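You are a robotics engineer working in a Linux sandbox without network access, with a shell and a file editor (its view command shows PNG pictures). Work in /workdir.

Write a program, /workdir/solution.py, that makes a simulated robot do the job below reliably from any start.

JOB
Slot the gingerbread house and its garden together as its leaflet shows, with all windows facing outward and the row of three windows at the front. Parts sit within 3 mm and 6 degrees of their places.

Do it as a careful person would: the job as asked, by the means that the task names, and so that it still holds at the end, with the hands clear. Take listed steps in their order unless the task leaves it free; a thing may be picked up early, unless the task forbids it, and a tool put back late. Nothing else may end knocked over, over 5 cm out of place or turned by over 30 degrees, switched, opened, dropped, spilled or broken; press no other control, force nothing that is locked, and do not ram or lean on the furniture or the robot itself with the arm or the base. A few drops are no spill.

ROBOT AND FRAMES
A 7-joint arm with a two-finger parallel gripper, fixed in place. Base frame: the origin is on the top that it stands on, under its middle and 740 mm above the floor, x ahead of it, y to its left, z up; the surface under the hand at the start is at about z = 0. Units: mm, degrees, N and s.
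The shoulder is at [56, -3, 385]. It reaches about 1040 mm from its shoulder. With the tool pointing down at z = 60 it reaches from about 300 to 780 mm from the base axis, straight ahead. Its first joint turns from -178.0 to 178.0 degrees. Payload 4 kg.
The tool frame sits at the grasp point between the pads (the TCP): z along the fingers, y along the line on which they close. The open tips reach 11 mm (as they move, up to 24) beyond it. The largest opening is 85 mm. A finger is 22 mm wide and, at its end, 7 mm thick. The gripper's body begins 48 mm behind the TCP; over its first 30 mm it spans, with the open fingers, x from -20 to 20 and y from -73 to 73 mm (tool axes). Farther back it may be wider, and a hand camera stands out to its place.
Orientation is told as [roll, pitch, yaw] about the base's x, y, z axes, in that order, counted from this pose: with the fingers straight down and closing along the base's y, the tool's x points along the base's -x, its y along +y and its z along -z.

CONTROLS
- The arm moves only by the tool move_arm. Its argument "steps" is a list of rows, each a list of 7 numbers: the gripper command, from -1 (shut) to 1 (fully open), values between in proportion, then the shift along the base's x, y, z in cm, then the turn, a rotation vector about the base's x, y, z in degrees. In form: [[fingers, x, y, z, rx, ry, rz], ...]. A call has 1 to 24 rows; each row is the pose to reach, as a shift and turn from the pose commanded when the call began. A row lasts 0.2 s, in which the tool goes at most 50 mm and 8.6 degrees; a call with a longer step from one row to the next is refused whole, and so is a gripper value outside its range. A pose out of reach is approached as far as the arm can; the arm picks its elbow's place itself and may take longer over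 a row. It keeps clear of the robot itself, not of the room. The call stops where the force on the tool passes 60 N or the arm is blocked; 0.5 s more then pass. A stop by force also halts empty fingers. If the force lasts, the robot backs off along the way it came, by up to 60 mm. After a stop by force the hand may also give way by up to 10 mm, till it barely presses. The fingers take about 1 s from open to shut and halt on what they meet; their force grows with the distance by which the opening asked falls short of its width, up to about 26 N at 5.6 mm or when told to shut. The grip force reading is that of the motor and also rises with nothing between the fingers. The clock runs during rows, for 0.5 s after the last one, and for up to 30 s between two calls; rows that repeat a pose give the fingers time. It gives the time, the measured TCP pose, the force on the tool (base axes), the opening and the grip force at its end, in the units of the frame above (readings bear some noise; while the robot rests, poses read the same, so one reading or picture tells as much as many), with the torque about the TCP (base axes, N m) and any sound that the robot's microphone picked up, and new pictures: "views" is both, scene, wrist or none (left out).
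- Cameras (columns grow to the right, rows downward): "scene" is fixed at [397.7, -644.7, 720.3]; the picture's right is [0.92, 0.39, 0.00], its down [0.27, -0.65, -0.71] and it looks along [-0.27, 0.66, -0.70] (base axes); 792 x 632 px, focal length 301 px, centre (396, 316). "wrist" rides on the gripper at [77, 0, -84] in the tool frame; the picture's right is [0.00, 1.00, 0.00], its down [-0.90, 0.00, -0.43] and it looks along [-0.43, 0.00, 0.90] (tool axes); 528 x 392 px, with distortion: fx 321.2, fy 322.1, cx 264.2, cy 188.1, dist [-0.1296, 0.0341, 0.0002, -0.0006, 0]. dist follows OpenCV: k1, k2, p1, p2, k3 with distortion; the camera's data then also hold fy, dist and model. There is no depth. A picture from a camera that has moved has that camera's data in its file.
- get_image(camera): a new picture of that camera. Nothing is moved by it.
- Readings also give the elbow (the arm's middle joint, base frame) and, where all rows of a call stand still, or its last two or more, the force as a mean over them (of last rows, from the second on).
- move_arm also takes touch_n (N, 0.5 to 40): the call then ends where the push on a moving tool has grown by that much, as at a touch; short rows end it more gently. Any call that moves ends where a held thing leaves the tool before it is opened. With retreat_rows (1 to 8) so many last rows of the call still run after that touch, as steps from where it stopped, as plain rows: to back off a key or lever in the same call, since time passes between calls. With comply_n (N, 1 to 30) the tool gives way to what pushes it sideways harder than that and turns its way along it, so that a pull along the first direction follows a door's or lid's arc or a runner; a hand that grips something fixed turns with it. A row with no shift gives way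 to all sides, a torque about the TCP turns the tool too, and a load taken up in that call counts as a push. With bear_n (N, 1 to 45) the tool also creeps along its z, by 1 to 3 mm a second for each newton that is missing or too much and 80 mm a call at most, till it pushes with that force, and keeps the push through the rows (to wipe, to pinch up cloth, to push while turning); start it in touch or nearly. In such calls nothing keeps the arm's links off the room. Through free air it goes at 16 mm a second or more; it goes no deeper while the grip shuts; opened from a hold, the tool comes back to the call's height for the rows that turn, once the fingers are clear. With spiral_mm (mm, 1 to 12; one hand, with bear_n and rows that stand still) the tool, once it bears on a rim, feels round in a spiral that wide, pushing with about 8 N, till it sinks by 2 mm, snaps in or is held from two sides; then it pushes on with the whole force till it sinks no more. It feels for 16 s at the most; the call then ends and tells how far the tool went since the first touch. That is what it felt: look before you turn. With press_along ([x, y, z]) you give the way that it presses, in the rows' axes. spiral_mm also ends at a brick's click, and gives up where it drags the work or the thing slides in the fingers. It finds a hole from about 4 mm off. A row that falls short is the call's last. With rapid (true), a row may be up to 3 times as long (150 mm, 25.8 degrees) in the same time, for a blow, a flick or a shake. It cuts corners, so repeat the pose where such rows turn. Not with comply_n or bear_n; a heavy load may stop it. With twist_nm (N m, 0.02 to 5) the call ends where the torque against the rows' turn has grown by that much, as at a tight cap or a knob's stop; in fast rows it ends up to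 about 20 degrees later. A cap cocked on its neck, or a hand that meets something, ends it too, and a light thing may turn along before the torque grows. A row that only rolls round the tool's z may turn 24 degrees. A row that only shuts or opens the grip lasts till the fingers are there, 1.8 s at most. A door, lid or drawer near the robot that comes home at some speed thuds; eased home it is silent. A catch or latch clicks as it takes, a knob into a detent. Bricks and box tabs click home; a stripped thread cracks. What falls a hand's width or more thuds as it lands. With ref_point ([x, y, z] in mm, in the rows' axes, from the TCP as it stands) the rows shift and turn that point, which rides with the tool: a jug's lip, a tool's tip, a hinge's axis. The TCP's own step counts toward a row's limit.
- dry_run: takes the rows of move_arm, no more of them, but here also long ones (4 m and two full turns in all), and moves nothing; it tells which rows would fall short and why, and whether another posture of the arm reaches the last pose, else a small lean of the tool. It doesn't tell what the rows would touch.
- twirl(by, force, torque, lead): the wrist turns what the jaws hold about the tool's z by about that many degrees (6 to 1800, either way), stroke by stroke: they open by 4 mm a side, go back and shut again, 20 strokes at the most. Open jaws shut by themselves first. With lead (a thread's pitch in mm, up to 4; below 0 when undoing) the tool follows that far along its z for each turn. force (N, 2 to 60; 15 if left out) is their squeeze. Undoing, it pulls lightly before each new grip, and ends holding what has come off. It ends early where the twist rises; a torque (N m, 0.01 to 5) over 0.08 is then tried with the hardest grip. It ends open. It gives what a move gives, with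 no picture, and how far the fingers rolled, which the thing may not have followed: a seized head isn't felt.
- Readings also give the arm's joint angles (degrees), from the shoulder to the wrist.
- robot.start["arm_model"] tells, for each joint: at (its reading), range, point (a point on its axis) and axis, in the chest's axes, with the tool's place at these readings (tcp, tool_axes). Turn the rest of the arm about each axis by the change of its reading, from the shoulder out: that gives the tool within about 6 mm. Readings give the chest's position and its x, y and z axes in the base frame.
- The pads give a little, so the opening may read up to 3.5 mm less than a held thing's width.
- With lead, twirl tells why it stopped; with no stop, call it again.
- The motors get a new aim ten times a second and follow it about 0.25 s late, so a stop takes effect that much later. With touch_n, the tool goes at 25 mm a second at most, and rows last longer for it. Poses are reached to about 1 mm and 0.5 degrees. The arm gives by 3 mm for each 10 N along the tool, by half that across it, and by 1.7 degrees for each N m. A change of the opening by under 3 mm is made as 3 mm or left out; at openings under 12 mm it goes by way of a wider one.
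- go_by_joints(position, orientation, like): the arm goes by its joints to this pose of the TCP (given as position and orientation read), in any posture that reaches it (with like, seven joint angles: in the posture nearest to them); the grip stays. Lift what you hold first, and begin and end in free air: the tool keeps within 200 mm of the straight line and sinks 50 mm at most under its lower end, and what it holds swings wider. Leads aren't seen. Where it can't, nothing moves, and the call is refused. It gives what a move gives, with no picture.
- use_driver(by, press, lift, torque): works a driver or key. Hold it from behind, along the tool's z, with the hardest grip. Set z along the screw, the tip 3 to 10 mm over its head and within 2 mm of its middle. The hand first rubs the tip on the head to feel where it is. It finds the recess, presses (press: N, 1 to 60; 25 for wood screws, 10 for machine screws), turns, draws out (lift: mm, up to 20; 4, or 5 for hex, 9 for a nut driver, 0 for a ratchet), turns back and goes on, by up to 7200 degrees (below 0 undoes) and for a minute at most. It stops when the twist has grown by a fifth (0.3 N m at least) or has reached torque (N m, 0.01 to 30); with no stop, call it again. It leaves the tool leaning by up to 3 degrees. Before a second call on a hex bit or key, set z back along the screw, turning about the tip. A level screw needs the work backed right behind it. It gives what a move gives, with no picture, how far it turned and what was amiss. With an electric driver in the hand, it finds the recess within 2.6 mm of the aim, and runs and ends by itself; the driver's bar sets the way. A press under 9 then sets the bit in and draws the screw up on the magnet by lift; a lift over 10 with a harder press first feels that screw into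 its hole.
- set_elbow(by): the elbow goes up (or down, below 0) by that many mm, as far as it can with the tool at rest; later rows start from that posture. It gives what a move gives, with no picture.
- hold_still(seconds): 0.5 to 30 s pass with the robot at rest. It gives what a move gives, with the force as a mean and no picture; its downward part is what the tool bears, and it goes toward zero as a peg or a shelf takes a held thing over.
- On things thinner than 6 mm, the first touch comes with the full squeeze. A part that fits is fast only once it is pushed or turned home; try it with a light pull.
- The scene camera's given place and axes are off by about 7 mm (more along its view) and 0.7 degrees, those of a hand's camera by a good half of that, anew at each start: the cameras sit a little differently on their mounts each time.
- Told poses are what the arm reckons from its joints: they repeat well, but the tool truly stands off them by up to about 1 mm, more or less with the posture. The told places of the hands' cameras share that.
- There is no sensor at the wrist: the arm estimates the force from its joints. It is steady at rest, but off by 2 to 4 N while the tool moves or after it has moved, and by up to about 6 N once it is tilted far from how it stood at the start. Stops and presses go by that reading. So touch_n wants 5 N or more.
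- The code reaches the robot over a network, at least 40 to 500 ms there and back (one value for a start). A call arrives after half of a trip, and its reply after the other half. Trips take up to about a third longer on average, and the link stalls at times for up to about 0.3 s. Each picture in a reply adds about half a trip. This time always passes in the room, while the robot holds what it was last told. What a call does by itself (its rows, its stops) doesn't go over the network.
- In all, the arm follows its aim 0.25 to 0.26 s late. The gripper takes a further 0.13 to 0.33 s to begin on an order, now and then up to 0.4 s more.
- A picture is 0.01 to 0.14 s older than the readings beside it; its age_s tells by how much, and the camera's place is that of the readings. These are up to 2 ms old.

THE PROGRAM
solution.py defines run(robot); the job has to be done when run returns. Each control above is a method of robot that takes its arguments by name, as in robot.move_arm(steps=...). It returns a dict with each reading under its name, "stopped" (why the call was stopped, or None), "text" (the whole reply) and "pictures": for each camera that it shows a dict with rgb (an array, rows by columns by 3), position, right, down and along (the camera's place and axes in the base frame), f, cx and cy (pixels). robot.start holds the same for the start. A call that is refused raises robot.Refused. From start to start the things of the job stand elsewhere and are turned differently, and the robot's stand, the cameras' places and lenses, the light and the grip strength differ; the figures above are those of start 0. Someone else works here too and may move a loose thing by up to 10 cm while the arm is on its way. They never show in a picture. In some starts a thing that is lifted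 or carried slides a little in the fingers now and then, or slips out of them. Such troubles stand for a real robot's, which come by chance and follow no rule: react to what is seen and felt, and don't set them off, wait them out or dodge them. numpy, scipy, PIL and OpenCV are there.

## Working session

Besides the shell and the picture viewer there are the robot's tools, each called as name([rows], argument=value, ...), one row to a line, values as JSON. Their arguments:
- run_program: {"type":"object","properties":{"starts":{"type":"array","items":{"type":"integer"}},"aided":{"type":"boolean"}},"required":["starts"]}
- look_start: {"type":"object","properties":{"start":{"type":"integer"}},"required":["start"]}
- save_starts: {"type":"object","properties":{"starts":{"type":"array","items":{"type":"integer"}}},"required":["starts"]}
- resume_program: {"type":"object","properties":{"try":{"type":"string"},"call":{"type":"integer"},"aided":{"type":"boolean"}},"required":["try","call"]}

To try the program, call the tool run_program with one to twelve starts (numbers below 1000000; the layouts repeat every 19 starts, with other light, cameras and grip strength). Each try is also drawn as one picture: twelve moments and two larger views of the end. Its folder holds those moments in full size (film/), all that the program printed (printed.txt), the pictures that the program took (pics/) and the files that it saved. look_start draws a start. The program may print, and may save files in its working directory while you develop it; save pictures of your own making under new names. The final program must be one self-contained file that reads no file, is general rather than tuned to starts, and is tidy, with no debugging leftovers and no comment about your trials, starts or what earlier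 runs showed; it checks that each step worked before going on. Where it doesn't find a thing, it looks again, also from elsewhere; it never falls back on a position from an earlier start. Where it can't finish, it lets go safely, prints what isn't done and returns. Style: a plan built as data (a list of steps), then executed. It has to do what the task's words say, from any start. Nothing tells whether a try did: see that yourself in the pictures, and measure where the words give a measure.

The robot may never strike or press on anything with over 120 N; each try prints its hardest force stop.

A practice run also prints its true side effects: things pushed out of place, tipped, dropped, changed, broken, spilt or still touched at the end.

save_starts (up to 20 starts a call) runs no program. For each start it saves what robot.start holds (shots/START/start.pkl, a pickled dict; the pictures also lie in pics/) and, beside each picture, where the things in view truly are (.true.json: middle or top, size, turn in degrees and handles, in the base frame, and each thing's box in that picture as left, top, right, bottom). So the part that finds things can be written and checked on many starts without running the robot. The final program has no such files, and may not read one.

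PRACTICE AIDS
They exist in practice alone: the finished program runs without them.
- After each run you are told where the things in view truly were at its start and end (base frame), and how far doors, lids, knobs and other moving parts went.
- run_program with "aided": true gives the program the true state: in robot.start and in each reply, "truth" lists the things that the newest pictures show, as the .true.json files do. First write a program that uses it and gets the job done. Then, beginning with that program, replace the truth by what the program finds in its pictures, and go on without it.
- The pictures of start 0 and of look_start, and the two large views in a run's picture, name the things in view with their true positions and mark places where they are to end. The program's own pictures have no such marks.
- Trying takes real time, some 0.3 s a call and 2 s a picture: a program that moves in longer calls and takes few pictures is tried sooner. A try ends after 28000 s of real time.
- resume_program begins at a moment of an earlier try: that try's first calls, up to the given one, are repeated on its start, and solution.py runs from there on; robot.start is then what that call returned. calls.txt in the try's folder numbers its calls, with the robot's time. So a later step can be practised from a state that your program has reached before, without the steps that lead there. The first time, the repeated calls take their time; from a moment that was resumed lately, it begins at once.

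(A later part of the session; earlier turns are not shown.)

run_program(starts=[1,8], aided=true)

```text
start 1: the program ran to its end; ended at 312 s after 162 calls; force stops 0; side effects: gb door is still touched; picture: runs/017_start1/film.png
truly, at the start (base frame, mm): gingerbread base middle [454.0, -160.0, 12.0], turned 49.0 degrees; gingerbread gable middle [39.0, -328.0, 95.0], turned 47.0 degrees; gingerbread gable middle [146.0, -215.0, 95.0], turned 47.0 degrees; gingerbread front wall middle [106.0, -395.0, 60.0], turned 47.0 degrees; gingerbread back wall middle [216.0, -279.0, 60.0], turned 47.0 degrees; gingerbread roof middle [573.0, 61.0, 14.0], turned 45.0 degrees; chimney stack middle [641.0, -13.0, 15.0], turned 53.0 degrees; wafer chimney pot middle [691.0, 23.0, 15.0], turned -28.0 degrees; biscuit railing middle [212.0, -523.0, 24.0], turned 47.0 degrees; gingerbread roof middle [507.0, 157.0, 14.0], turned 50.0 degrees; chimney stack middle [709.0, -71.0, 15.0], turned -143.0 degrees; wafer chimney pot middle [722.0, 66.0, 15.0], turned 48.0 degrees; biscuit railing middle [281.0, -450.0, 24.0], turned 47.0 degrees; iced biscuit door middle [350.0, -377.0, 39.0], turned 47.0 degrees; gingerbread bay window middle [714.0, 140.0, 28.0], turned -160.0 degrees; tree trunk biscuit middle [189.0, -438.0, 43.0], turned 47.0 degrees
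truly, at the end (base frame, mm): gingerbread base middle [454.0, -160.0, 12.0], turned 49.0 degrees; gingerbread gable middle [39.0, -328.0, 95.0], turned 47.0 degrees; gingerbread gable middle [146.0, -215.0, 95.0], turned 47.0 degrees; gingerbread front wall middle [106.0, -395.0, 60.0], turned 47.0 degrees; gingerbread back wall middle [216.0, -279.0, 60.0], turned 47.0 degrees; gingerbread roof middle [573.0, 61.0, 14.0], turned 45.0 degrees; chimney stack middle [641.0, -13.0, 15.0], turned 53.0 degrees; wafer chimney pot middle [691.0, 23.0, 15.0], turned -28.0 degrees; biscuit railing middle [212.0, -523.0, 24.0], turned 47.0 degrees; gingerbread roof middle [507.0, 157.0, 14.0], turned 50.0 degrees; chimney stack middle [709.0, -71.0, 15.0], turned -143.0 degrees; wafer chimney pot middle [722.0, 66.0, 15.0], turned 48.0 degrees; biscuit railing middle [281.0, -450.0, 24.0], turned 47.0 degrees; iced biscuit door middle [484.0, -153.0, 59.0], turned 48.0 degrees; gingerbread bay window middle [459.0, -192.0, 40.0], turned 49.0 degrees; tree trunk biscuit middle [189.0, -438.0, 43.0], turned 47.0 degrees
door: it won't enter its seat
Not done: door, left gable, right gable, back wall, front wall, back roof, front roof, left stack, right stack, left pot, right pot, trunk, crown, left railing, right railing, pillar box, lamp post (it won't enter its seat)
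placed 1 calls 160 pics 90 sim 311.9 real 385 cpu 30

start 8: the program ran to its end; ended at 234 s after 95 calls; force stops 0; side effects: gb bay is still touched; picture: runs/017_start8/film.png
truly, at the start (base frame, mm): gingerbread base middle [323.0, 290.0, 12.0], turned 82.0 degrees; gingerbread gable middle [283.0, -146.0, 95.0], turned 93.0 degrees; gingerbread gable middle [276.0, 10.0, 95.0], turned 93.0 degrees; gingerbread front wall middle [378.0, -143.0, 60.0], turned 93.0 degrees; gingerbread back wall middle [370.0, 17.0, 60.0], turned 93.0 degrees; gingerbread roof middle [428.0, 563.0, 14.0], turned -176.0 degrees; chimney stack middle [546.0, 250.0, 15.0], turned 33.0 degrees; wafer chimney pot middle [358.0, 463.0, 15.0], turned -4.0 degrees; biscuit railing middle [544.0, -156.0, 24.0], turned 93.0 degrees; gingerbread roof middle [236.0, 551.0, 14.0], turned 73.0 degrees; chimney stack middle [548.0, 471.0, 15.0], turned -171.0 degrees; wafer chimney pot middle [556.0, 591.0, 15.0], turned 154.0 degrees; biscuit railing middle [539.0, -56.0, 24.0], turned 93.0 degrees; iced biscuit door middle [534.0, 44.0, 39.0], turned 93.0 degrees; gingerbread bay window middle [399.0, 674.0, 28.0], turned -34.0 degrees; tree trunk biscuit middle [467.0, -114.0, 43.0], turned 93.0 degrees
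truly, at the end (base frame, mm): gingerbread base middle [323.0, 290.0, 12.0], turned 82.0 degrees; gingerbread gable middle [283.0, -146.0, 95.0], turned 93.0 degrees; gingerbread gable middle [276.0, 10.0, 95.0], turned 93.0 degrees; gingerbread front wall middle [378.0, -143.0, 60.0], turned 93.0 degrees; gingerbread back wall middle [370.0, 17.0, 60.0], turned 93.0 degrees; gingerbread roof middle [428.0, 563.0, 14.0], turned -176.0 degrees; chimney stack middle [546.0, 250.0, 15.0], turned 33.0 degrees; wafer chimney pot middle [358.0, 463.0, 15.0], turned -4.0 degrees; gingerbread roof middle [236.0, 551.0, 14.0], turned 73.0 degrees; chimney stack middle [548.0, 471.0, 15.0], turned -171.0 degrees; wafer chimney pot middle [556.0, 591.0, 15.0], turned 154.0 degrees; gingerbread bay window middle [300.0, 316.0, 85.0], turned -98.0 degrees; tree trunk biscuit middle [467.0, -114.0, 43.0], turned 93.0 degrees; tree crown biscuit middle [462.0, -4.0, 34.0], turned 93.0 degrees; liquorice lamp post middle [180.0, 687.0, 55.0], turned 93.0 degrees; marzipan post box middle [367.0, 728.0, 26.0], turned -31.0 degrees
bay window: the base isn't where it was
Not done: bay window, door, left gable, right gable, back wall, front wall, back roof, front roof, left stack, right stack, left pot, right pot, trunk, crown, left railing, right railing, pillar box, lamp post (the base isn't where it was)
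placed 0 calls 94 pics 29 sim 233.8 real 204 cpu 20
```

```bash
cd /workdir; ls; ls runs | tail -20; wc -l src/*
```

```text
build.sh
devlib.py
dv.py
pics
runs
shots
solution.py
src
start0
tmp
vis0.py
013_start1
014_start0
014_start10
014_start13
014_start16
014_start18
014_start3
014_start4
014_start7
015_start16
015_start18
015_start9
016_start0
016_start1
016_start2
016_start3
016_start5
016_start8
017_start1
017_start8
   97 src/a_frames.py
  273 src/b_shapes.py
   96 src/c_search.py
  202 src/c_vision.py
   99 src/d_parts.py
  113 src/e_arm.py
  136 src/f_room.py
  198 src/g_scout.py
  202 src/h_builder.py
 1416 total
```

```bash
cd /workdir; cat src/a_frames.py src/b_shapes.py
```

```text
"""Slot the gingerbread house and its garden together as the leaflet shows.

Every part has a 3-D model. The models are fitted to the hand camera's pictures to find the parts,
to see how a part sits in the fingers, and to line it up with its slot. PLAN lists the steps.
Lengths are in mm and angles in degrees; a pose is a 4 x 4 matrix.
"""
from dataclasses import dataclass, field
from functools import cache, cached_property
from itertools import permutations, product

import cv2
import numpy as np
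from scipy.ndimage import gaussian_filter1d
from scipy.optimize import least_squares
from scipy.spatial.transform import Rotation

# ---------------------------------------------------------------- poses

X, Y, Z = np.eye(3)


def shift(*offset):
    pose = np.eye(4)
    pose[:3, 3] = np.ravel(offset)
    return pose


def turn(vector):
    pose = np.eye(4)
    pose[:3, :3] = Rotation.from_rotvec(np.array(vector, float), degrees=True).as_matrix()
    return pose


def frame(origin, x, z):
    pose = shift(origin)
    pose[:3, :3] = np.column_stack([x, np.cross(z, x), z])
    return pose


def motion(six):
    return shift(six[:3]) @ turn(six[3:])


def six_of(pose):
    return np.r_[pose[:3, 3], Rotation.from_matrix(pose[:3, :3]).as_rotvec(degrees=True)]


def inv(pose):
    return np.linalg.inv(pose)


def apply(pose, points):
    return np.asarray(points, float) @ pose[:3, :3].T + pose[:3, 3]


def unit(vectors):
    return vectors / np.maximum(np.linalg.norm(vectors, axis=-1, keepdims=True), 1e-9)


def norm(vectors):
    return np.linalg.norm(vectors, axis=-1)


def heading(vector):
    return np.degrees(np.arctan2(vector[1], vector[0]))


def angle(a, b):
    return np.degrees(np.arccos(np.clip(unit(a) @ unit(b), -1, 1)))


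def blend(a, b, share):
    """The pose that lies this share of the way from a to b."""
    return a @ motion(six_of(inv(a) @ b) * share)


def about(pivot, spread):
    """The covariance, in a thing's own axes, of six deviations that are told in the axes of a pivot."""
    slopes = np.array([six_of(pivot @ motion(d / 100) @ inv(pivot)) * 100 for d in np.diag(spread)])
    return slopes.T @ slopes


TOOL_DOWN = turn(180 * Y)


def tool_pose(reply):
    pose = shift(reply['position'])
    pose[:3, :3] = Rotation.from_euler('xyz', reply['orientation'], degrees=True).as_matrix()
    return pose @ TOOL_DOWN


def told_mount(reply):
    """The hand camera's pose on the tool, as the robot tells it."""
    picture = reply['pictures']['wrist']
    return motion(six_of(inv(tool_pose(reply)) @ frame(picture['position'], picture['right'], picture['along'])))


# ---------------------------------------------------------------- shapes

# Colours as ranges of hue (degrees), saturation and value.
COLOURS = dict(
    ginger=((18, 30), (.54, .95), (.12, 1)),
    chocolate=((12, 27), (.25, .66), (.06, .62)),
    icing=((-180, 180), (0, .17), (.45, 1)),
    pane=((33, 60), (.25, .9), (.45, 1)),
    amber=((31, 50), (.5, 1), (.3, 1)),
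    red=((-10, 11), (.5, 1), (.15, 1)),
    fir=((94, 125), (.4, 1), (.1, 1)),
    lime=((66, 86), (.4, 1), (.2, 1)),
    wafer=((30, 44), (.38, .68), (.3, 1)),
    cream=((34, 62), (.08, .55), (.55, 1)),
    black=((-180, 180), (0, .4), (0, .33)),
    dull=((-180, 180), (0, .3), (.1, .7)),
    wood=((34, 54), (.17, .38), (.25, 1)),
    table=((195, 225), (.25, 1), (.1, 1)),
)
COLOUR_INDEX = {name: i for i, name in enumerate(COLOURS)}
UNKNOWN = len(COLOURS)
UPRIGHT = turn(90 * X)


def oblong(x0, x1, y0, y1, radius=0):
    """An anticlockwise outline, with rounded corners if asked."""
    corners = [(x1, y1), (x0, y1), (x0, y0), (x1, y0)]
    if not radius:
        return np.array(corners, float)
    inward = [(-1, -1), (1, -1), (1, 1), (-1, 1)]
    arcs = np.radians(np.linspace(0, 90, 5) + 90 * np.arange(4)[:, None])
    rims = np.stack([np.cos(arcs), np.sin(arcs)], -1)
    return (np.array(corners)[:, None] + radius * (np.array(inward)[:, None] + rims)).reshape(-1, 2)


def centred(width, depth, radius=0, x=0, y=0):
    return oblong(x - width / 2, x + width / 2, y - depth / 2, y + depth / 2, radius)


def circle(diameter, x=0, y=0):
    around = np.linspace(0, 2 * np.pi, 32, endpoint=False)
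    return np.c_[np.cos(around), np.sin(around)] * diameter / 2 + [x, y]


def mirrored(half):
    """A whole outline from its right half, given from the bottom up."""
    return np.array(half + [(-x, y) for x, y in half[::-1] if x], float)


def at_height(outline, z):
    return np.c_[outline, np.full(len(outline), z)]


def band(low, high, colour):
    return [([np.array([low[i - 1], low[i], high[i], high[i - 1]])], colour) for i in range(len(low))]


def slab(outline, z0, z1, colour, holes=()):
    """The faces of an outline drawn out along z. A face is its loops and its colour."""
    loops = [outline] + [hole[::-1] for hole in holes]
    faces = [([at_height(loop, z1) for loop in loops], colour), ([at_height(loop, z0)[::-1] for loop in loops], colour)]
    for loop in loops:
        faces += band(at_height(loop, z0), at_height(loop, z1), colour)
    return faces


def loft(*levels):
    """The faces over a row of (outline, z, colour up to the next level)."""
    rings = [at_height(outline, z) for outline, z, _ in levels]
    faces = [([rings[0][::-1]], levels[0][2]), ([rings[-1]], levels[-1][2])]
    for low, high, level in zip(rings, rings[1:], levels):
        faces += band(low, high, level[2])
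    return faces


def lathe(*levels):
    return loft(*[(circle(diameter), z, colour) for diameter, z, colour in levels])


def patch(outline, z, colour):
    return [([at_height(outline, z)], colour)]


def moved(pose, faces):
    return [([apply(pose, loop) for loop in loops], colour) for loops, colour in faces]


def plate(half, colour, trim=()):
    """An upright plate, 8 thick, with its trim towards -y."""
    return moved(UPRIGHT, slab(mirrored(half), -4, 4, colour) + list(trim))


def window(x0, x1, z0, z1, face=4):
    return slab(oblong(x0, x1, z0, z1), face, face + .6, 'pane')


class Shape:
    """Flat coloured faces, with points strewn along their edges and over their surface."""

    def __init__(self, faces):
        self.colour = np.array([COLOUR_INDEX[colour] for _, colour in faces])
        outer = [loops[0] for loops, _ in faces]
        twice_area = np.array([np.cross(loop, np.roll(loop, -1, 0)).sum(0) for loop in outer])
        self.normal, self.area = unit(twice_area), norm(twice_area) / 2
        self.origin = np.array([loop.mean(0) for loop in outer])
        first = unit(np.array([loop[1] - loop[0] for loop in outer]))
        self.axes = np.stack([first, np.cross(self.normal, first)], 1)
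        self.sides = np.zeros((len(faces), max(sum(map(len, loops)) for loops, _ in faces), 2, 2), 'f4')
        edges = {}
        for f, (loops, _) in enumerate(faces):
            ends = np.concatenate([np.stack([loop, np.roll(loop, -1, 0)], 1) for loop in loops])
            self.sides[f, :len(ends)] = (ends - self.origin[f]) @ self.axes[f].T
            for a, b in np.round(ends, 3):
                edges.setdefault((tuple(b), tuple(a)), [None, None])[1] = f
                edges.setdefault((tuple(a), tuple(b)), [None, None])[0] = f
        self.extent = np.abs(self.sides).max((1, 2))
        corners = np.concatenate(outer)
        self.low, self.high = corners.min(0), corners.max(0)
        self.middle, self.radius = (self.low + self.high) / 2, norm(self.high - self.low) / 2
        self.round = np.ptp(norm(corners[np.argsort(-norm(corners[:, :2]))[:32], :2])) < .01 and len(faces) > 90
        self._strew_edges([(a, b, f, f if g is None else g) for (a, b), (f, g) in edges.items()
                           if f is not None and (g is None or a < b)])
        self._strew_surface()

    def _strew_edges(self, edges):
        a, b = np.array([e[0] for e in edges]), np.array([e[1] for e in edges])
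        counts = np.ceil(norm(b - a) / max(1, self.radius / 100)).astype(int)
        self.edge = np.repeat(np.arange(len(edges)), counts)
        share = np.concatenate([(np.arange(n) + .5) / n for n in counts])
        self.step = ((b - a) / counts[:, None])[self.edge]
        self.point = a[self.edge] + share[:, None] * (b - a)[self.edge]
        self.beside = np.array([e[2:] for e in edges])[self.edge]
        self.rank = np.arange(len(share)) * .618034 % 1

    def _strew_surface(self):
        random = np.random.default_rng(0)
        chance = self.extent.prod(1)
        face = random.choice(len(chance), 3000, p=chance / chance.sum())
        flat = random.uniform(-1, 1, (len(face), 2)) * self.extent[face]
        inside = self._encloses(face, flat)
        face, flat = face[inside], flat[inside]
        points = self.origin[face] + np.einsum('nk,nkj->nj', flat, self.axes[face])
        bare = self.trace(points + 500 * self.normal[face], -self.normal[face])[1] == face
        self.spot, self.spot_face = points[bare], face[bare]
        self.cloud = np.r_[self.point[self.rank < .3], self.spot[:int(self.area.sum() / 60)]]

    def _encloses(self, face, flat):
        (x0, y0), (x1, y1) = (self.sides[face] - flat[:, None, None].astype('f4')).transpose(2, 3, 0, 1)
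        return (((y0 > 0) != (y1 > 0)) & ((x0 * y1 > x1 * y0) == (y1 > y0))).sum(1) % 2 == 1

    def trace(self, eye, rays):
        """How far each ray goes (in its own lengths) and which face it meets, or inf and -1."""
        eye = np.atleast_2d(eye)
        slope = rays @ self.normal.T
        reach = ((self.origin * self.normal).sum(1) - eye @ self.normal.T) / np.minimum(slope, -1e-9)
        u, v = [eye @ axis.T - (self.origin * axis).sum(1) + reach * (rays @ axis.T) for axis in self.axes.swapaxes(0, 1)]
        ray, face = np.nonzero((slope < 0) & (reach > 0) & (abs(u) <= self.extent[:, 0]) & (abs(v) <= self.extent[:, 1]))
        inside = self._encloses(face, np.c_[u[ray, face], v[ray, face]])
        order = np.argsort(-reach[ray, face][inside])
        ray, face = ray[inside][order], face[inside][order]
        distance, met = np.full(len(rays), np.inf), np.full(len(rays), -1)
        distance[ray], met[ray] = reach[ray, face], face
        return distance, met


BASE_TOP = 24
SLOPE = 38
RACK_FLOOR, RACK_TOP = 5, 16
GROOVES = (130, 35, -55, -130)
STRIP_HOLES = (-50, 0, 50)


def base_shape():
    holes = [centred(9, 51, x=-54, y=39), centred(9, 51, x=54, y=39), centred(39, 21, x=-21, y=-25.5),
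             centred(23, 9, x=26, y=-19.5), centred(21, 9, x=-82, y=-59), centred(31, 9, x=-20, y=-97),
             centred(31, 9, x=48, y=-97), circle(10, 100, -51), circle(23, 94, -93)]
    faces = slab(centred(231.8, 229.8, 12), 12, BASE_TOP, 'ginger', holes) + slab(centred(254, 254), 0, 11.5, 'dull')
    for k in range(4):
        faces += slab(centred(24.2, 11.2, x=26, y=-35.5 - 14 * k), BASE_TOP, BASE_TOP + .5, 'icing')
    return Shape(faces)


def rack_shape():
    faces = slab(centred(319, 309), 0, RACK_FLOOR, 'wood')
    for y, side in product(GROOVES, (-9.7, 9.7)):
        faces += slab(centred(319, 9.5, y=y + side), RACK_FLOOR, RACK_TOP, 'wood')
    return Shape(faces)


def gable_shape():
    half = [(24, 0), (25, 1), (25, 11.5), (66, 11.5), (66, 55), (62, 61.3), (55.5, 61.3), (52.5, 58), (52.5, 36.5),
            (43.5, 36.5), (43.5, 129.2), (36, 135), (42.5, 143.3), (31.8, 151.7), (25.3, 143.5), (6, 158.5), (6, 178),
            (5, 179)]
    return Shape(plate(half, 'ginger'))


def wall_shape(windows):
    half = [(47.3, 0), (49.3, 2), (49.3, 25), (58.7, 25), (58.7, 2), (60.7, 0), (74, 0), (74, 108.6)]
    return Shape(plate(half, 'ginger', [face for bounds in windows for face in window(*bounds)]))


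def roof_shape():
    outline = oblong(-80, 80, -42, 29, 4)
    outline = np.r_[outline[:5], [(39, 29), (39, 38.3), (-39, 38.3), (-39, 29)], outline[5:]]
    faces = slab(outline, 0, 8, 'chocolate', [centred(10, 16, x=x) for x in (-54, 54)])
    faces += slab(oblong(-36, 36, 35.5, 39.4), 8, 9.6, 'icing')
    faces += moved(frame((0, 0, 0), Y, X), slab(np.array([(-21.4, 8), (17.5, 8), (-8.4, 26.8)]), -16, 16, 'ginger'))
    return Shape(faces + moved(shift(0, -21.4, 8) @ turn(55.3 * X), window(-11.6, 11.6, 3.3, 19.6, 0)))


def stack_shape():
    return Shape(slab(centred(24, 28, 2), 0, 18, 'ginger') + slab(centred(27.1, 31.1, 2.2), 18, 29, 'icing', [circle(12.8)]))


def bay_shape():
    body = centred(38, 20, 1.5)
    faces = loft((centred(36, 18, .5), 0, 'ginger'), (body, 1, 'ginger'), (body, 53, 'icing'), (body, 56, 'icing'))
    return Shape(faces + moved(UPRIGHT, window(-16.5, 16.5, 21.4, 47.3, 10)))


def door_shape():
    return Shape(plate([(10, 0), (11, 1), (11, 11.5), (14, 11.5), (14, 57.7), (10.1, 64.8), (3.8, 67.7)], 'red',
                       [face for z0, z1 in ((17.6, 34.4), (40.5, 57.3)) for face in
                        slab(oblong(-8.4, 8.4, z0, z1), 4, 4.4, 'icing', [oblong(-7.5, 7.5, z0 + .9, z1 - .9)])]))


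def railing_shape():
    half = [(14, 0), (15, 1), (15, 11.5), (25, 11.5), (25, 34.2), (20, 40), (15, 34.2), (10, 40), (5, 34.2), (0, 40)]
    return Shape(plate(half, 'chocolate', [face for x in range(-20, 21, 10) for face in
                                           slab(oblong(x - .65, x + .65, 14.6, 36.6), -4.7, 4.7, 'icing')]))


def strip_shape():
    holes = [circle(12, x) for x in STRIP_HOLES]
    floors = [face for hole in holes for face in patch(hole, RACK_FLOOR, 'dull')]
    return Shape(slab(centred(140, 40), 0, 17, 'wood', holes) + floors)


def leaflet_shape():
    return Shape(moved(shift(6 * Z) @ turn(60 * X), slab(oblong(-210, 210, 0, 297), -2, 0, 'icing')))


SHAPES = dict(
    base=base_shape(), rack=rack_shape(), strip=strip_shape(), gable=gable_shape(), roof=roof_shape(), stack=stack_shape(), bay=bay_shape(),
    door=door_shape(), railing=railing_shape(), leaflet=leaflet_shape(),
    front_wall=wall_shape([(x - 11.7, x + 11.7, 68.4, 97.7) for x in (-32, 0, 32)]),
    back_wall=wall_shape([(-14.7, 14.7, 69.3, 96.6), (-31.6, 31.6, 4, 55.4)]),
    trunk=Shape(plate([(9, 0), (10, 1), (10, 23.3), (25, 33.1), (27, 51), (19, 69.1), (6.7, 75.1), (4.7, 72.6),
                       (4.7, 42.7)], 'fir')),
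    crown=Shape(plate([(4.7, 20.4), (4.7, 2), (6.7, 0), (18, 0), (25.8, 10.5), (26.9, 28.3), (18.8, 48.3), (6, 58)], 'lime')),
    pot=Shape(lathe((9, 0, 'wafer'), (12, 1.5, 'wafer'), (12, 28.6, 'cream'), (9, 30.1, 'cream'))
              + patch(circle(6.8), 30.2, 'chocolate')),
    pillar_box=Shape(lathe((18.6, 0, 'red'), (22, 1.7, 'red'), (22, 34, 'black'), (22, 37, 'red'), (22, 42, 'red'),
                           (25, 43, 'red'), (25, 46, 'red'), (15, 51, 'red'), (2, 52, 'red'))),
    lamp=Shape(lathe((7, 0, 'black'), (9, 1, 'black'), (9, 75, 'amber'), (14.7, 77.4, 'amber'), (20.5, 92.5, 'black'),
                     (22, 93, 'black'), (1, 100, 'black'))),
)


def fingertip(width):
    """How far the tips reach beyond the TCP at this opening."""
    return np.sqrt(57 ** 2 - (width / 2 - 5.2) ** 2) - 32.7


def hand_boxes(width):
    """The hand as boxes in the tool frame: x0, x1, y0, y1, z0, z1. The fingers come first, from their tips up."""
    tip, y = fingertip(width), width / 2
    finger = [(-11, 11, y, y + 7.5, tip - 37.5, tip), (-8, 8, y + 7, y + 15, tip - 37.5, tip - 5),
              (-16, 16, y, y + 33, tip - 53, tip - 36), (-20, 20, min(y, 18), y + 45 - .3 * y, tip - 72, tip - 52),
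              (-20, 20, 0, 64 + .28 * y, -100, -48)]
    boxes = [box for x0, x1, y0, y1, z0, z1 in finger for box in ((x0, x1, y0, y1, z0, z1), (x0, x1, -y1, -y0, z0, z1))]
    return np.array(boxes + [(-60, -28, -22, 22, -127, -78), (38, 104, -19, 19, -124, -76), (30, 93, -52, 52, -183, -123),
                             (-50, 50, -50, 50, -360, -96)], float)
```

```bash
cd /workdir; cat src/c_vision.py src/c_search.py
```

```text
# ---------------------------------------------------------------- vision

def colour_maps(rgb):
    """For each colour, how well each pixel agrees with it (0 to 1)."""
    hue, saturation, value = cv2.cvtColor(cv2.GaussianBlur(rgb.astype('f4') / 255, (0, 0), .6), cv2.COLOR_RGB2HSV).transpose(2, 0, 1)
    maps = []
    for hues, saturations, values in COLOURS.values():
        off = abs((hue - np.mean(hues) + 180) % 360 - 180) - (hues[1] - hues[0]) / 2
        error = (np.maximum(off, 0) / (3 + .6 / (saturation * value + .02))) ** 2
        error += ((saturation - np.clip(saturation, *saturations)) / .07) ** 2
        error += ((value - np.clip(value, *values)) / .07) ** 2
        maps.append(np.exp(-error / 2))
    return np.round(255 * np.array(maps)).astype('u1')


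class View:
    """A picture from the hand's camera, with the tool's pose and the fingers as they were."""

    def __init__(self, reply, mount):
        picture = reply['pictures']['wrist']
        self.rgb = np.ascontiguousarray(picture['rgb'][..., :3], 'u1')
        self.size = np.array(self.rgb.shape[1::-1])
        self.lens = np.array([[picture['f'], 0, picture['cx']], [0, picture['fy'], picture['cy']], [0, 0, 1]], float)
        self.distortion = np.array(picture['dist'], float)
        self.tool = tool_pose(reply)
        self.camera = self.tool @ mount
        self.maps = colour_maps(self.rgb)
        self.free = self._free_of_fingers(reply['width'])

    def _free_of_fingers(self, width):
        free = np.zeros(self.rgb.shape[:2], 'u1')
        free[4:-4, 4:-4] = 1
        for box in hand_boxes(width)[:8]:
            corners = apply(self.tool, list(product(*box.reshape(3, 2))))
            pairs = np.linspace(corners[:, None], corners[None], 4).reshape(-1, 3)
            cv2.fillConvexPoly(free, cv2.convexHull(np.round(self.project(pairs)).astype('i4')), 0)
        return free > 0

    def project(self, points):
        local = (points - self.camera[:3, 3]) @ self.camera[:3, :3]
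        flat = local[..., :2] / np.maximum(local[..., 2:], 1e-3)
        square = np.minimum((flat ** 2).sum(-1, keepdims=True), 2)
        k1, k2, p1, p2, k3 = self.distortion
        flat = flat * (1 + square * (k1 + square * (k2 + square * k3)) + 2 * np.clip(flat, -2, 2) @ [[p2], [p1]])
        return (flat + square * [p2, p1]) * np.diag(self.lens)[:2] + self.lens[:2, 2]

    def rays(self, pixels):
        flat = cv2.undistortPoints(np.array(pixels, float).reshape(-1, 1, 2), self.lens, self.distortion)[:, 0]
        return unit(np.c_[flat, np.ones(len(flat))]) @ self.camera[:3, :3].T

    def cell(self, pixels):
        columns_rows = np.clip(np.round(pixels), 0, self.size - 1).astype(int)
        return columns_rows[..., 1], columns_rows[..., 0]

    def shows(self, pixels):
        return self.free[self.cell(pixels)]

    def agreement(self, colour, pixels):
        return self.maps[(colour, *self.cell(pixels))] / np.float32(255)

    def trace(self, rays, scene):
        """What the rays would meet among the (shape, pose) pairs: distance, which pair, colour and normal."""
        eye, count = self.camera[:3, 3], len(rays)
        distance, which, colour, normal = np.full(count, np.inf), np.full(count, -1), np.full(count, UNKNOWN), 0 * rays
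        for i, (shape, pose) in enumerate(scene):
            near = np.flatnonzero(norm(np.cross(rays, apply(pose, shape.middle) - eye)) < shape.radius)
            if len(near):
                reach, face = shape.trace(apply(inv(pose), eye), rays[near] @ pose[:3, :3])
                first = reach < distance[near]
                near, face = near[first], face[first]
                distance[near], which[near], colour[near] = reach[first], i, shape.colour[face]
                normal[near] = shape.normal[face] @ pose[:3, :3].T
        return distance, which, colour, normal


@dataclass
class Fit:
    pose: np.ndarray
    edges: float = 0            # share of the edges due in the pictures that are there
    colours: float = 0          # share of the surface that has its colour
    count: int = 0              # edge points due in the pictures
    spread: np.ndarray = None   # covariance of the pose, in the thing's own axes

    @property
    def quality(self):
        return self.edges ** 1.5 * self.colours ** .5 * min(1, self.count / 16)


def due_edges(view, shape, pose, others):
    """Edge points that the picture should show.

    Gives their index, pixel and direction across; for both sides the colour and slope; and which way is outward.
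    """
    eye = view.camera[:3, 3]
    facing = ((apply(inv(pose), eye) - shape.origin) * shape.normal).sum(1)[shape.beside] > 0
    normals, colours = shape.normal[shape.beside] @ pose[:3, :3].T, shape.colour[shape.beside]
    marked = (normals.prod(1).sum(1) < .65) | (colours[:, 0] != colours[:, 1]) | (shape.beside[:, 0] == shape.beside[:, 1])
    points = apply(pose, shape.point)
    pixels = view.project(points)
    along = view.project(apply(pose, shape.point + shape.step)) - pixels
    index = np.flatnonzero(facing.any(1) & (marked | ~facing.all(1)) & (shape.rank < norm(along) / 3) & view.shows(pixels))
    index = index[np.argsort(shape.rank[index] / norm(along[index]))[:700]]
    if not len(index):
        return None
    pixels, across = pixels[index], unit(along[index]) @ [[0, -1], [1, 0]]
    sides = pixels + 1.3 * np.array([across, -across])
    rays = np.r_[unit(points[index] - eye), view.rays(sides)]
    distance, which, colour, normal = [a.reshape(3, len(index), *a.shape[1:]) for a in view.trace(rays, [(shape, pose)] + others)]
    colour, normal = colour[1:], normal[1:]
    own = (colour == colours[index].T) & ((normal * normals[index].swapaxes(0, 1)).sum(2) > .9)
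    crease = facing[index].all(1) & (shape.beside[index, 0] != shape.beside[index, 1])
    plain = np.where(crease, own.all(0), ((colour == colours[index].T) & facing[index].T).any(0))
    contrast = (colour[0] != colour[1]) | (normal.prod(0).sum(1) < .65)
    keep = plain & contrast & (distance[0] > norm(points[index] - eye) - .4) & view.shows(sides).all(0)
    outward = (which[2] == 0) * 1. - (which[1] == 0)
    return (index[keep], pixels[keep], across[keep], colour[:, keep], normal[:, keep, 2], outward[keep]) if keep.any() else None


def find_edges(view, pixels, across, colour, upward, span):
    """The best few steps in the picture across each edge point: their offsets and how well they fit."""
    offsets = np.arange(-span - 2, span + 2.1, .5)
    line = pixels[:, None] + offsets[:, None] * across[:, None]
    lanes = [(line + k * (across @ [[0, 1], [-1, 0]])[:, None]).astype('f4') for k in (-.8, .8)]
    profile = np.mean([cv2.remap(view.rgb, lane, None, cv2.INTER_CUBIC, borderMode=cv2.BORDER_REPLICATE) for lane in lanes], 0)
    gradient = gaussian_filter1d(profile, 1.4, axis=1, order=1, mode='nearest') * 2
    strength = norm(gradient)
    before, here, after = strength[:, 3:-5], strength[:, 4:-4], strength[:, 5:-3]
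    line, weight = line[:, 4:-4], here ** 2 / (here ** 2 + 8 ** 2) * (here > before) * (here >= after)
    for side, sign in ((0, 1), (1, -1)):
        known = (colour[side] != UNKNOWN)[:, None]
        expected = np.minimum(colour[side], colour[1 - side]) if not known.all() else colour[side]
        expected = np.where(known, colour[side][:, None], expected[:, None])
        agreement = np.max([view.agreement(expected, line + sign * k * across[:, None]) for k in (1.5, 3)], 0)
        weight *= np.where(known, .06 + .94 * agreement, 1 - .6 * agreement)
    brighter = gradient[:, 4:-4].sum(2) * np.where(colour[0] == colour[1], np.round(upward[0] - upward[1]), 0)[:, None]
    weight *= np.where(brighter < 0, .15, 1) * (.4 + .6 * here / (here.max(1, keepdims=True) + 1e-6)) * view.shows(line)
    peak = offsets[4:-4] + .25 * np.clip((before - after) / np.minimum(before - 2 * here + after, -1e-6), -1, 1)
    best = np.argsort(-weight, 1)[:, :3]
    return np.take_along_axis(peak, best, 1), np.take_along_axis(weight, best, 1)


def colour_share(views, shape, pose, others):
    """How well the pictures show the shape's colours. A small patch of colour counts for more than its size."""
    points, colour = apply(pose, shape.spot[:600]), shape.colour[shape.spot_face[:600]]
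    area, agreed = np.zeros((2, UNKNOWN))
    for view in views:
        sight, pixels = points - view.camera[:3, 3], view.project(points)
        distance, _, _, normal = view.trace(unit(sight), [(shape, pose)] + others)
        weight = view.shows(pixels) * (abs(distance - norm(sight)) < .1) * (normal * unit(sight)).sum(1) ** 2
        area += np.bincount(colour, weight, UNKNOWN)
        agreed += np.bincount(colour, weight * view.agreement(colour, pixels), UNKNOWN)
    boost = (area + .15 * area.sum() + 1) ** -.5
    return float(agreed @ boost / (area @ boost + 1e-6))


def trim_contrast(view, shape, pose):
    """How many times brighter the picture is where the shape's front has its raised trim than beside it."""
    spots = shape.spot[shape.normal[shape.spot_face, 1] < -.9]
    green, trim = view.rgb[view.cell(view.project(apply(pose, spots)))][:, 1], spots[:, 1] < shape.low[1] + .2
    return np.median(green[trim]) / (np.median(green[~trim]) + 1)


def fit(views, shape, start, spread, others=(), spans=(8, 3), prior=None):
    """Move a shape till its edges lie on those in the pictures.

    spread is how far it may be from the prior pose (or the start): six deviations or a covariance, in its own axes.
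    Wide spans (pixels) heed the outline alone. A seventh unknown lets blur widen or narrow it a little.
    """
    others, pose = list(others), start
    prior = start if prior is None else prior
    stiffness = np.eye(7) / .25 ** 2
    stiffness[:6, :6] = np.linalg.inv(np.diag(np.square(spread)) if np.ndim(spread) == 1 else spread)
    for span in spans:
        found = []
        for view in views:
            due = due_edges(view, shape, pose, others)
            if due:
                index, pixels, across, colour, upward, outward = due
                slopes = [((view.project(apply(pose @ motion(d), shape.point[index])) - pixels) * across).sum(1) * 100
                          for d in np.eye(6) / 100]
                scale = view.lens[0, 0] / norm(apply(pose, shape.point[index]) - view.camera[:3, 3])
                shared = np.bincount(shape.edge[index])[shape.edge[index]] / 2 + .5
                variance = .2 ** 2 + shared * (.1 ** 2 + (.08 * scale) ** 2)
                found.append((np.column_stack(slopes + [outward]), variance, colour[0] != colour[1],
                              *find_edges(view, pixels, across, colour, upward, span)))
        if not found:
            return Fit(start)
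        slopes, variance, bold, offsets, weights = [np.concatenate(column) for column in zip(*found)]
        weights *= (slopes[:, 6:] != 0) | (span < 10)
        pull, step = stiffness @ np.r_[six_of(inv(pose) @ prior), 0], np.zeros(7)
        for width in np.geomspace(span / 2, .5, 14):
            miss = offsets - (slopes @ step)[:, None]
            belief = weights / (1 + (miss / width) ** 2 / 3) ** 3
            belief /= belief.sum(1, keepdims=True) + .06
            information = slopes.T @ (slopes * (belief.sum(1) / variance)[:, None]) + stiffness
            step = np.linalg.solve(information, slopes.T @ ((belief * offsets).sum(1) / variance) + pull)
        pose = pose @ motion(step[:6])
    there = np.minimum(1, 3 * (weights * (abs(offsets - (slopes @ step)[:, None]) < 1.2)).max(1))
    return Fit(pose, float(np.average(there, weights=.3 + bold)), colour_share(views, shape, pose, others),
               len(there), np.linalg.inv(information)[:6, :6])


# ---------------------------------------------------------------- finding things

def spin(points, yaws):
    """Points turned about the vertical, for many turns at once."""
    cos, sin = np.cos(np.radians(yaws)), np.sin(np.radians(yaws))
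    x, y, z = np.moveaxis(points, -1, 0)
    return np.stack(np.broadcast_arrays(cos * x - sin * y, sin * x + cos * y, z), -1)


def place_of(pose):
    return np.r_[pose[:2, 3], heading(pose[:3, 0])]


class Finder:
    """Looks for a shape that rests in a given way, by its colours. A place is x, y and yaw.

    For each way of looking at the shape it keeps some points on it and some just outside its outline.
    """

    SIGHTS = np.concatenate([spin(np.array([np.sin(lean), 0, np.cos(lean)]), np.linspace(0, 360, count, endpoint=False))
                             for lean, count in ((0, 1), (.35, 6), (.7, 12), (1.05, 12))])
    INSIDE, OUTSIDE = 40, 24

    def __init__(self, shape, rest, floor=0, on_table=True):
        self.shape, self.rest, self.on_table = shape, rest, on_table
        self.random = np.random.default_rng(0)
        rim = self.random.permutation(len(shape.point))[:700]
        around = shape.point[rim] + ((5 if on_table else 2.5) + shape.radius / 80) * unit(shape.normal[shape.beside[rim]].sum(1))
        points = np.r_[shape.spot[:500], around]
        colours = shape.colour[np.r_[shape.spot_face[:500], shape.beside[rim, 0]]]
        outside, above = np.arange(len(points)) >= len(points) - len(rim), apply(rest, points)[:, 2] > floor
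        chosen = []
        for sight in self.SIGHTS @ rest[:3, :3]:
            distance = shape.trace(points + 500 * sight, np.tile(-sight, (len(points), 1)))[0]
            seen = np.flatnonzero(~outside & above & (abs(distance - 500) < .1))
            chance = np.bincount(colours[seen])[colours[seen]] ** -.4 * (shape.normal[shape.spot_face[seen]] @ sight) ** 2
            chosen.append(np.r_[self.random.choice(seen, self.INSIDE, p=chance / chance.sum()),
                                np.resize(np.flatnonzero(outside & above & (distance == np.inf)), self.OUTSIDE)])
        self.points, self.colour = apply(rest, points)[np.array(chosen)].astype('f4'), colours[np.array(chosen)]
        self.middle = apply(rest, shape.middle)

    def likeness(self, views, places):
        """How well the pictures suit each place: the shape's own colours within its outline, others around it."""
        origins, inside = at_height(places[:, :2], 0), np.arange(self.INSIDE + self.OUTSIDE) < self.INSIDE
        groups = np.c_[inside, ~inside].astype('f4')
        agreed, counted = np.zeros((2, len(places), 2))
        for view in views:
            near = np.flatnonzero((abs(view.project(origins + self.middle[2] * Z) / view.size - .5) < .55).all(1))
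            sight = ((spin(view.camera[:3, 3] - origins[near], -places[near, 2]) - self.middle) @ self.SIGHTS.T).argmax(1)
            pixels = view.project(spin(self.points[sight], places[near, 2:]) + origins[near, None])
            shown, agreement = view.shows(pixels), abs(~inside - view.agreement(self.colour[sight], pixels))
            if self.on_table:
                table = view.agreement(COLOUR_INDEX['table'], pixels[:, ~inside])
                agreement[:, ~inside] = np.maximum(table, .25 * agreement[:, ~inside])
            agreed[near] += (agreement * shown) @ groups
            counted[near] += shown @ groups
        return (((agreed + 1.5) / (counted + 6)) ** (.6, .9 if self.on_table else .35)).prod(1)

    def guesses(self, view, allowed):
        """Likely places from one picture, found by putting points of the shape on pixels of their colour."""
        points, colours = self.points[:, :self.INSIDE].reshape(-1, 3), self.colour[:, :self.INSIDE].ravel()
        places, eye = [np.zeros((0, 3))], view.camera[:3, 3]
        to_table = cv2.distanceTransform((view.maps[COLOUR_INDEX['table']] < 128).astype('u1'), cv2.DIST_L2, 3)
        usable = view.free & ((to_table < self.shape.radius * view.lens[0, 0] / eye[2]) | (not self.on_table))
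        for colour in np.unique(colours):
            mask = (view.maps[colour] > 127) & usable
            if mask.any():
                _, blobs, stats, _ = cv2.connectedComponentsWithStats(mask.astype('u1'))
                chance = (stats[blobs[mask], cv2.CC_STAT_AREA] + 10.) ** -.6
                count = int(min(8 * chance.sum() + 1, 2500))
                rays = view.rays(self.random.choice(np.argwhere(mask)[:, ::-1], count, p=chance / chance.sum()))
                yaws = self.random.uniform(-180, 180, count)
                anchors = spin(self.random.choice(points[colours == colour], count), yaws)
                spots = eye + rays * (anchors[:, 2:] - eye[2]) / np.minimum(rays[:, 2:], -.05) - anchors
                places.append(np.c_[spots[:, :2], yaws])
        places = np.concatenate(places)
        return self.sift([view], places[allowed(places[:, :2])], 20)

    def sift(self, views, places, count):
        """The best of these places, no two of them alike."""
        places, best = places[np.argsort(-self.likeness(views, places))], []
        while len(places) and len(best) < count:
            best.append(places[0])
            apart, turned = norm(places[:, :2] - places[0, :2]), abs((places[:, 2] - places[0, 2] + 180) % 360 - 180)
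            places = places[(apart > 8 + self.shape.radius / 4) | ((turned > 40) & (not self.shape.round))]
        return np.reshape(best, (-1, 3))

    def best(self, views, places, keep, roam=1.):
        """The likeliest poses at or around these places."""
        size = roam * np.array([2 + self.shape.radius / 15] * 2 + [12])
        for count, scale in ((40, 1), (30, .7), (20, .5), (12, .3), (10, .2), (10, .1)):
            places = self.sift(views, places, count)
            places = np.concatenate([places] + [places + self.random.normal(size=places.shape) * size * scale for _ in range(14)])
        return [shift(x, y, 0) @ turn(yaw * Z) @ self.rest for x, y, yaw in self.sift(views, places, keep)]
```

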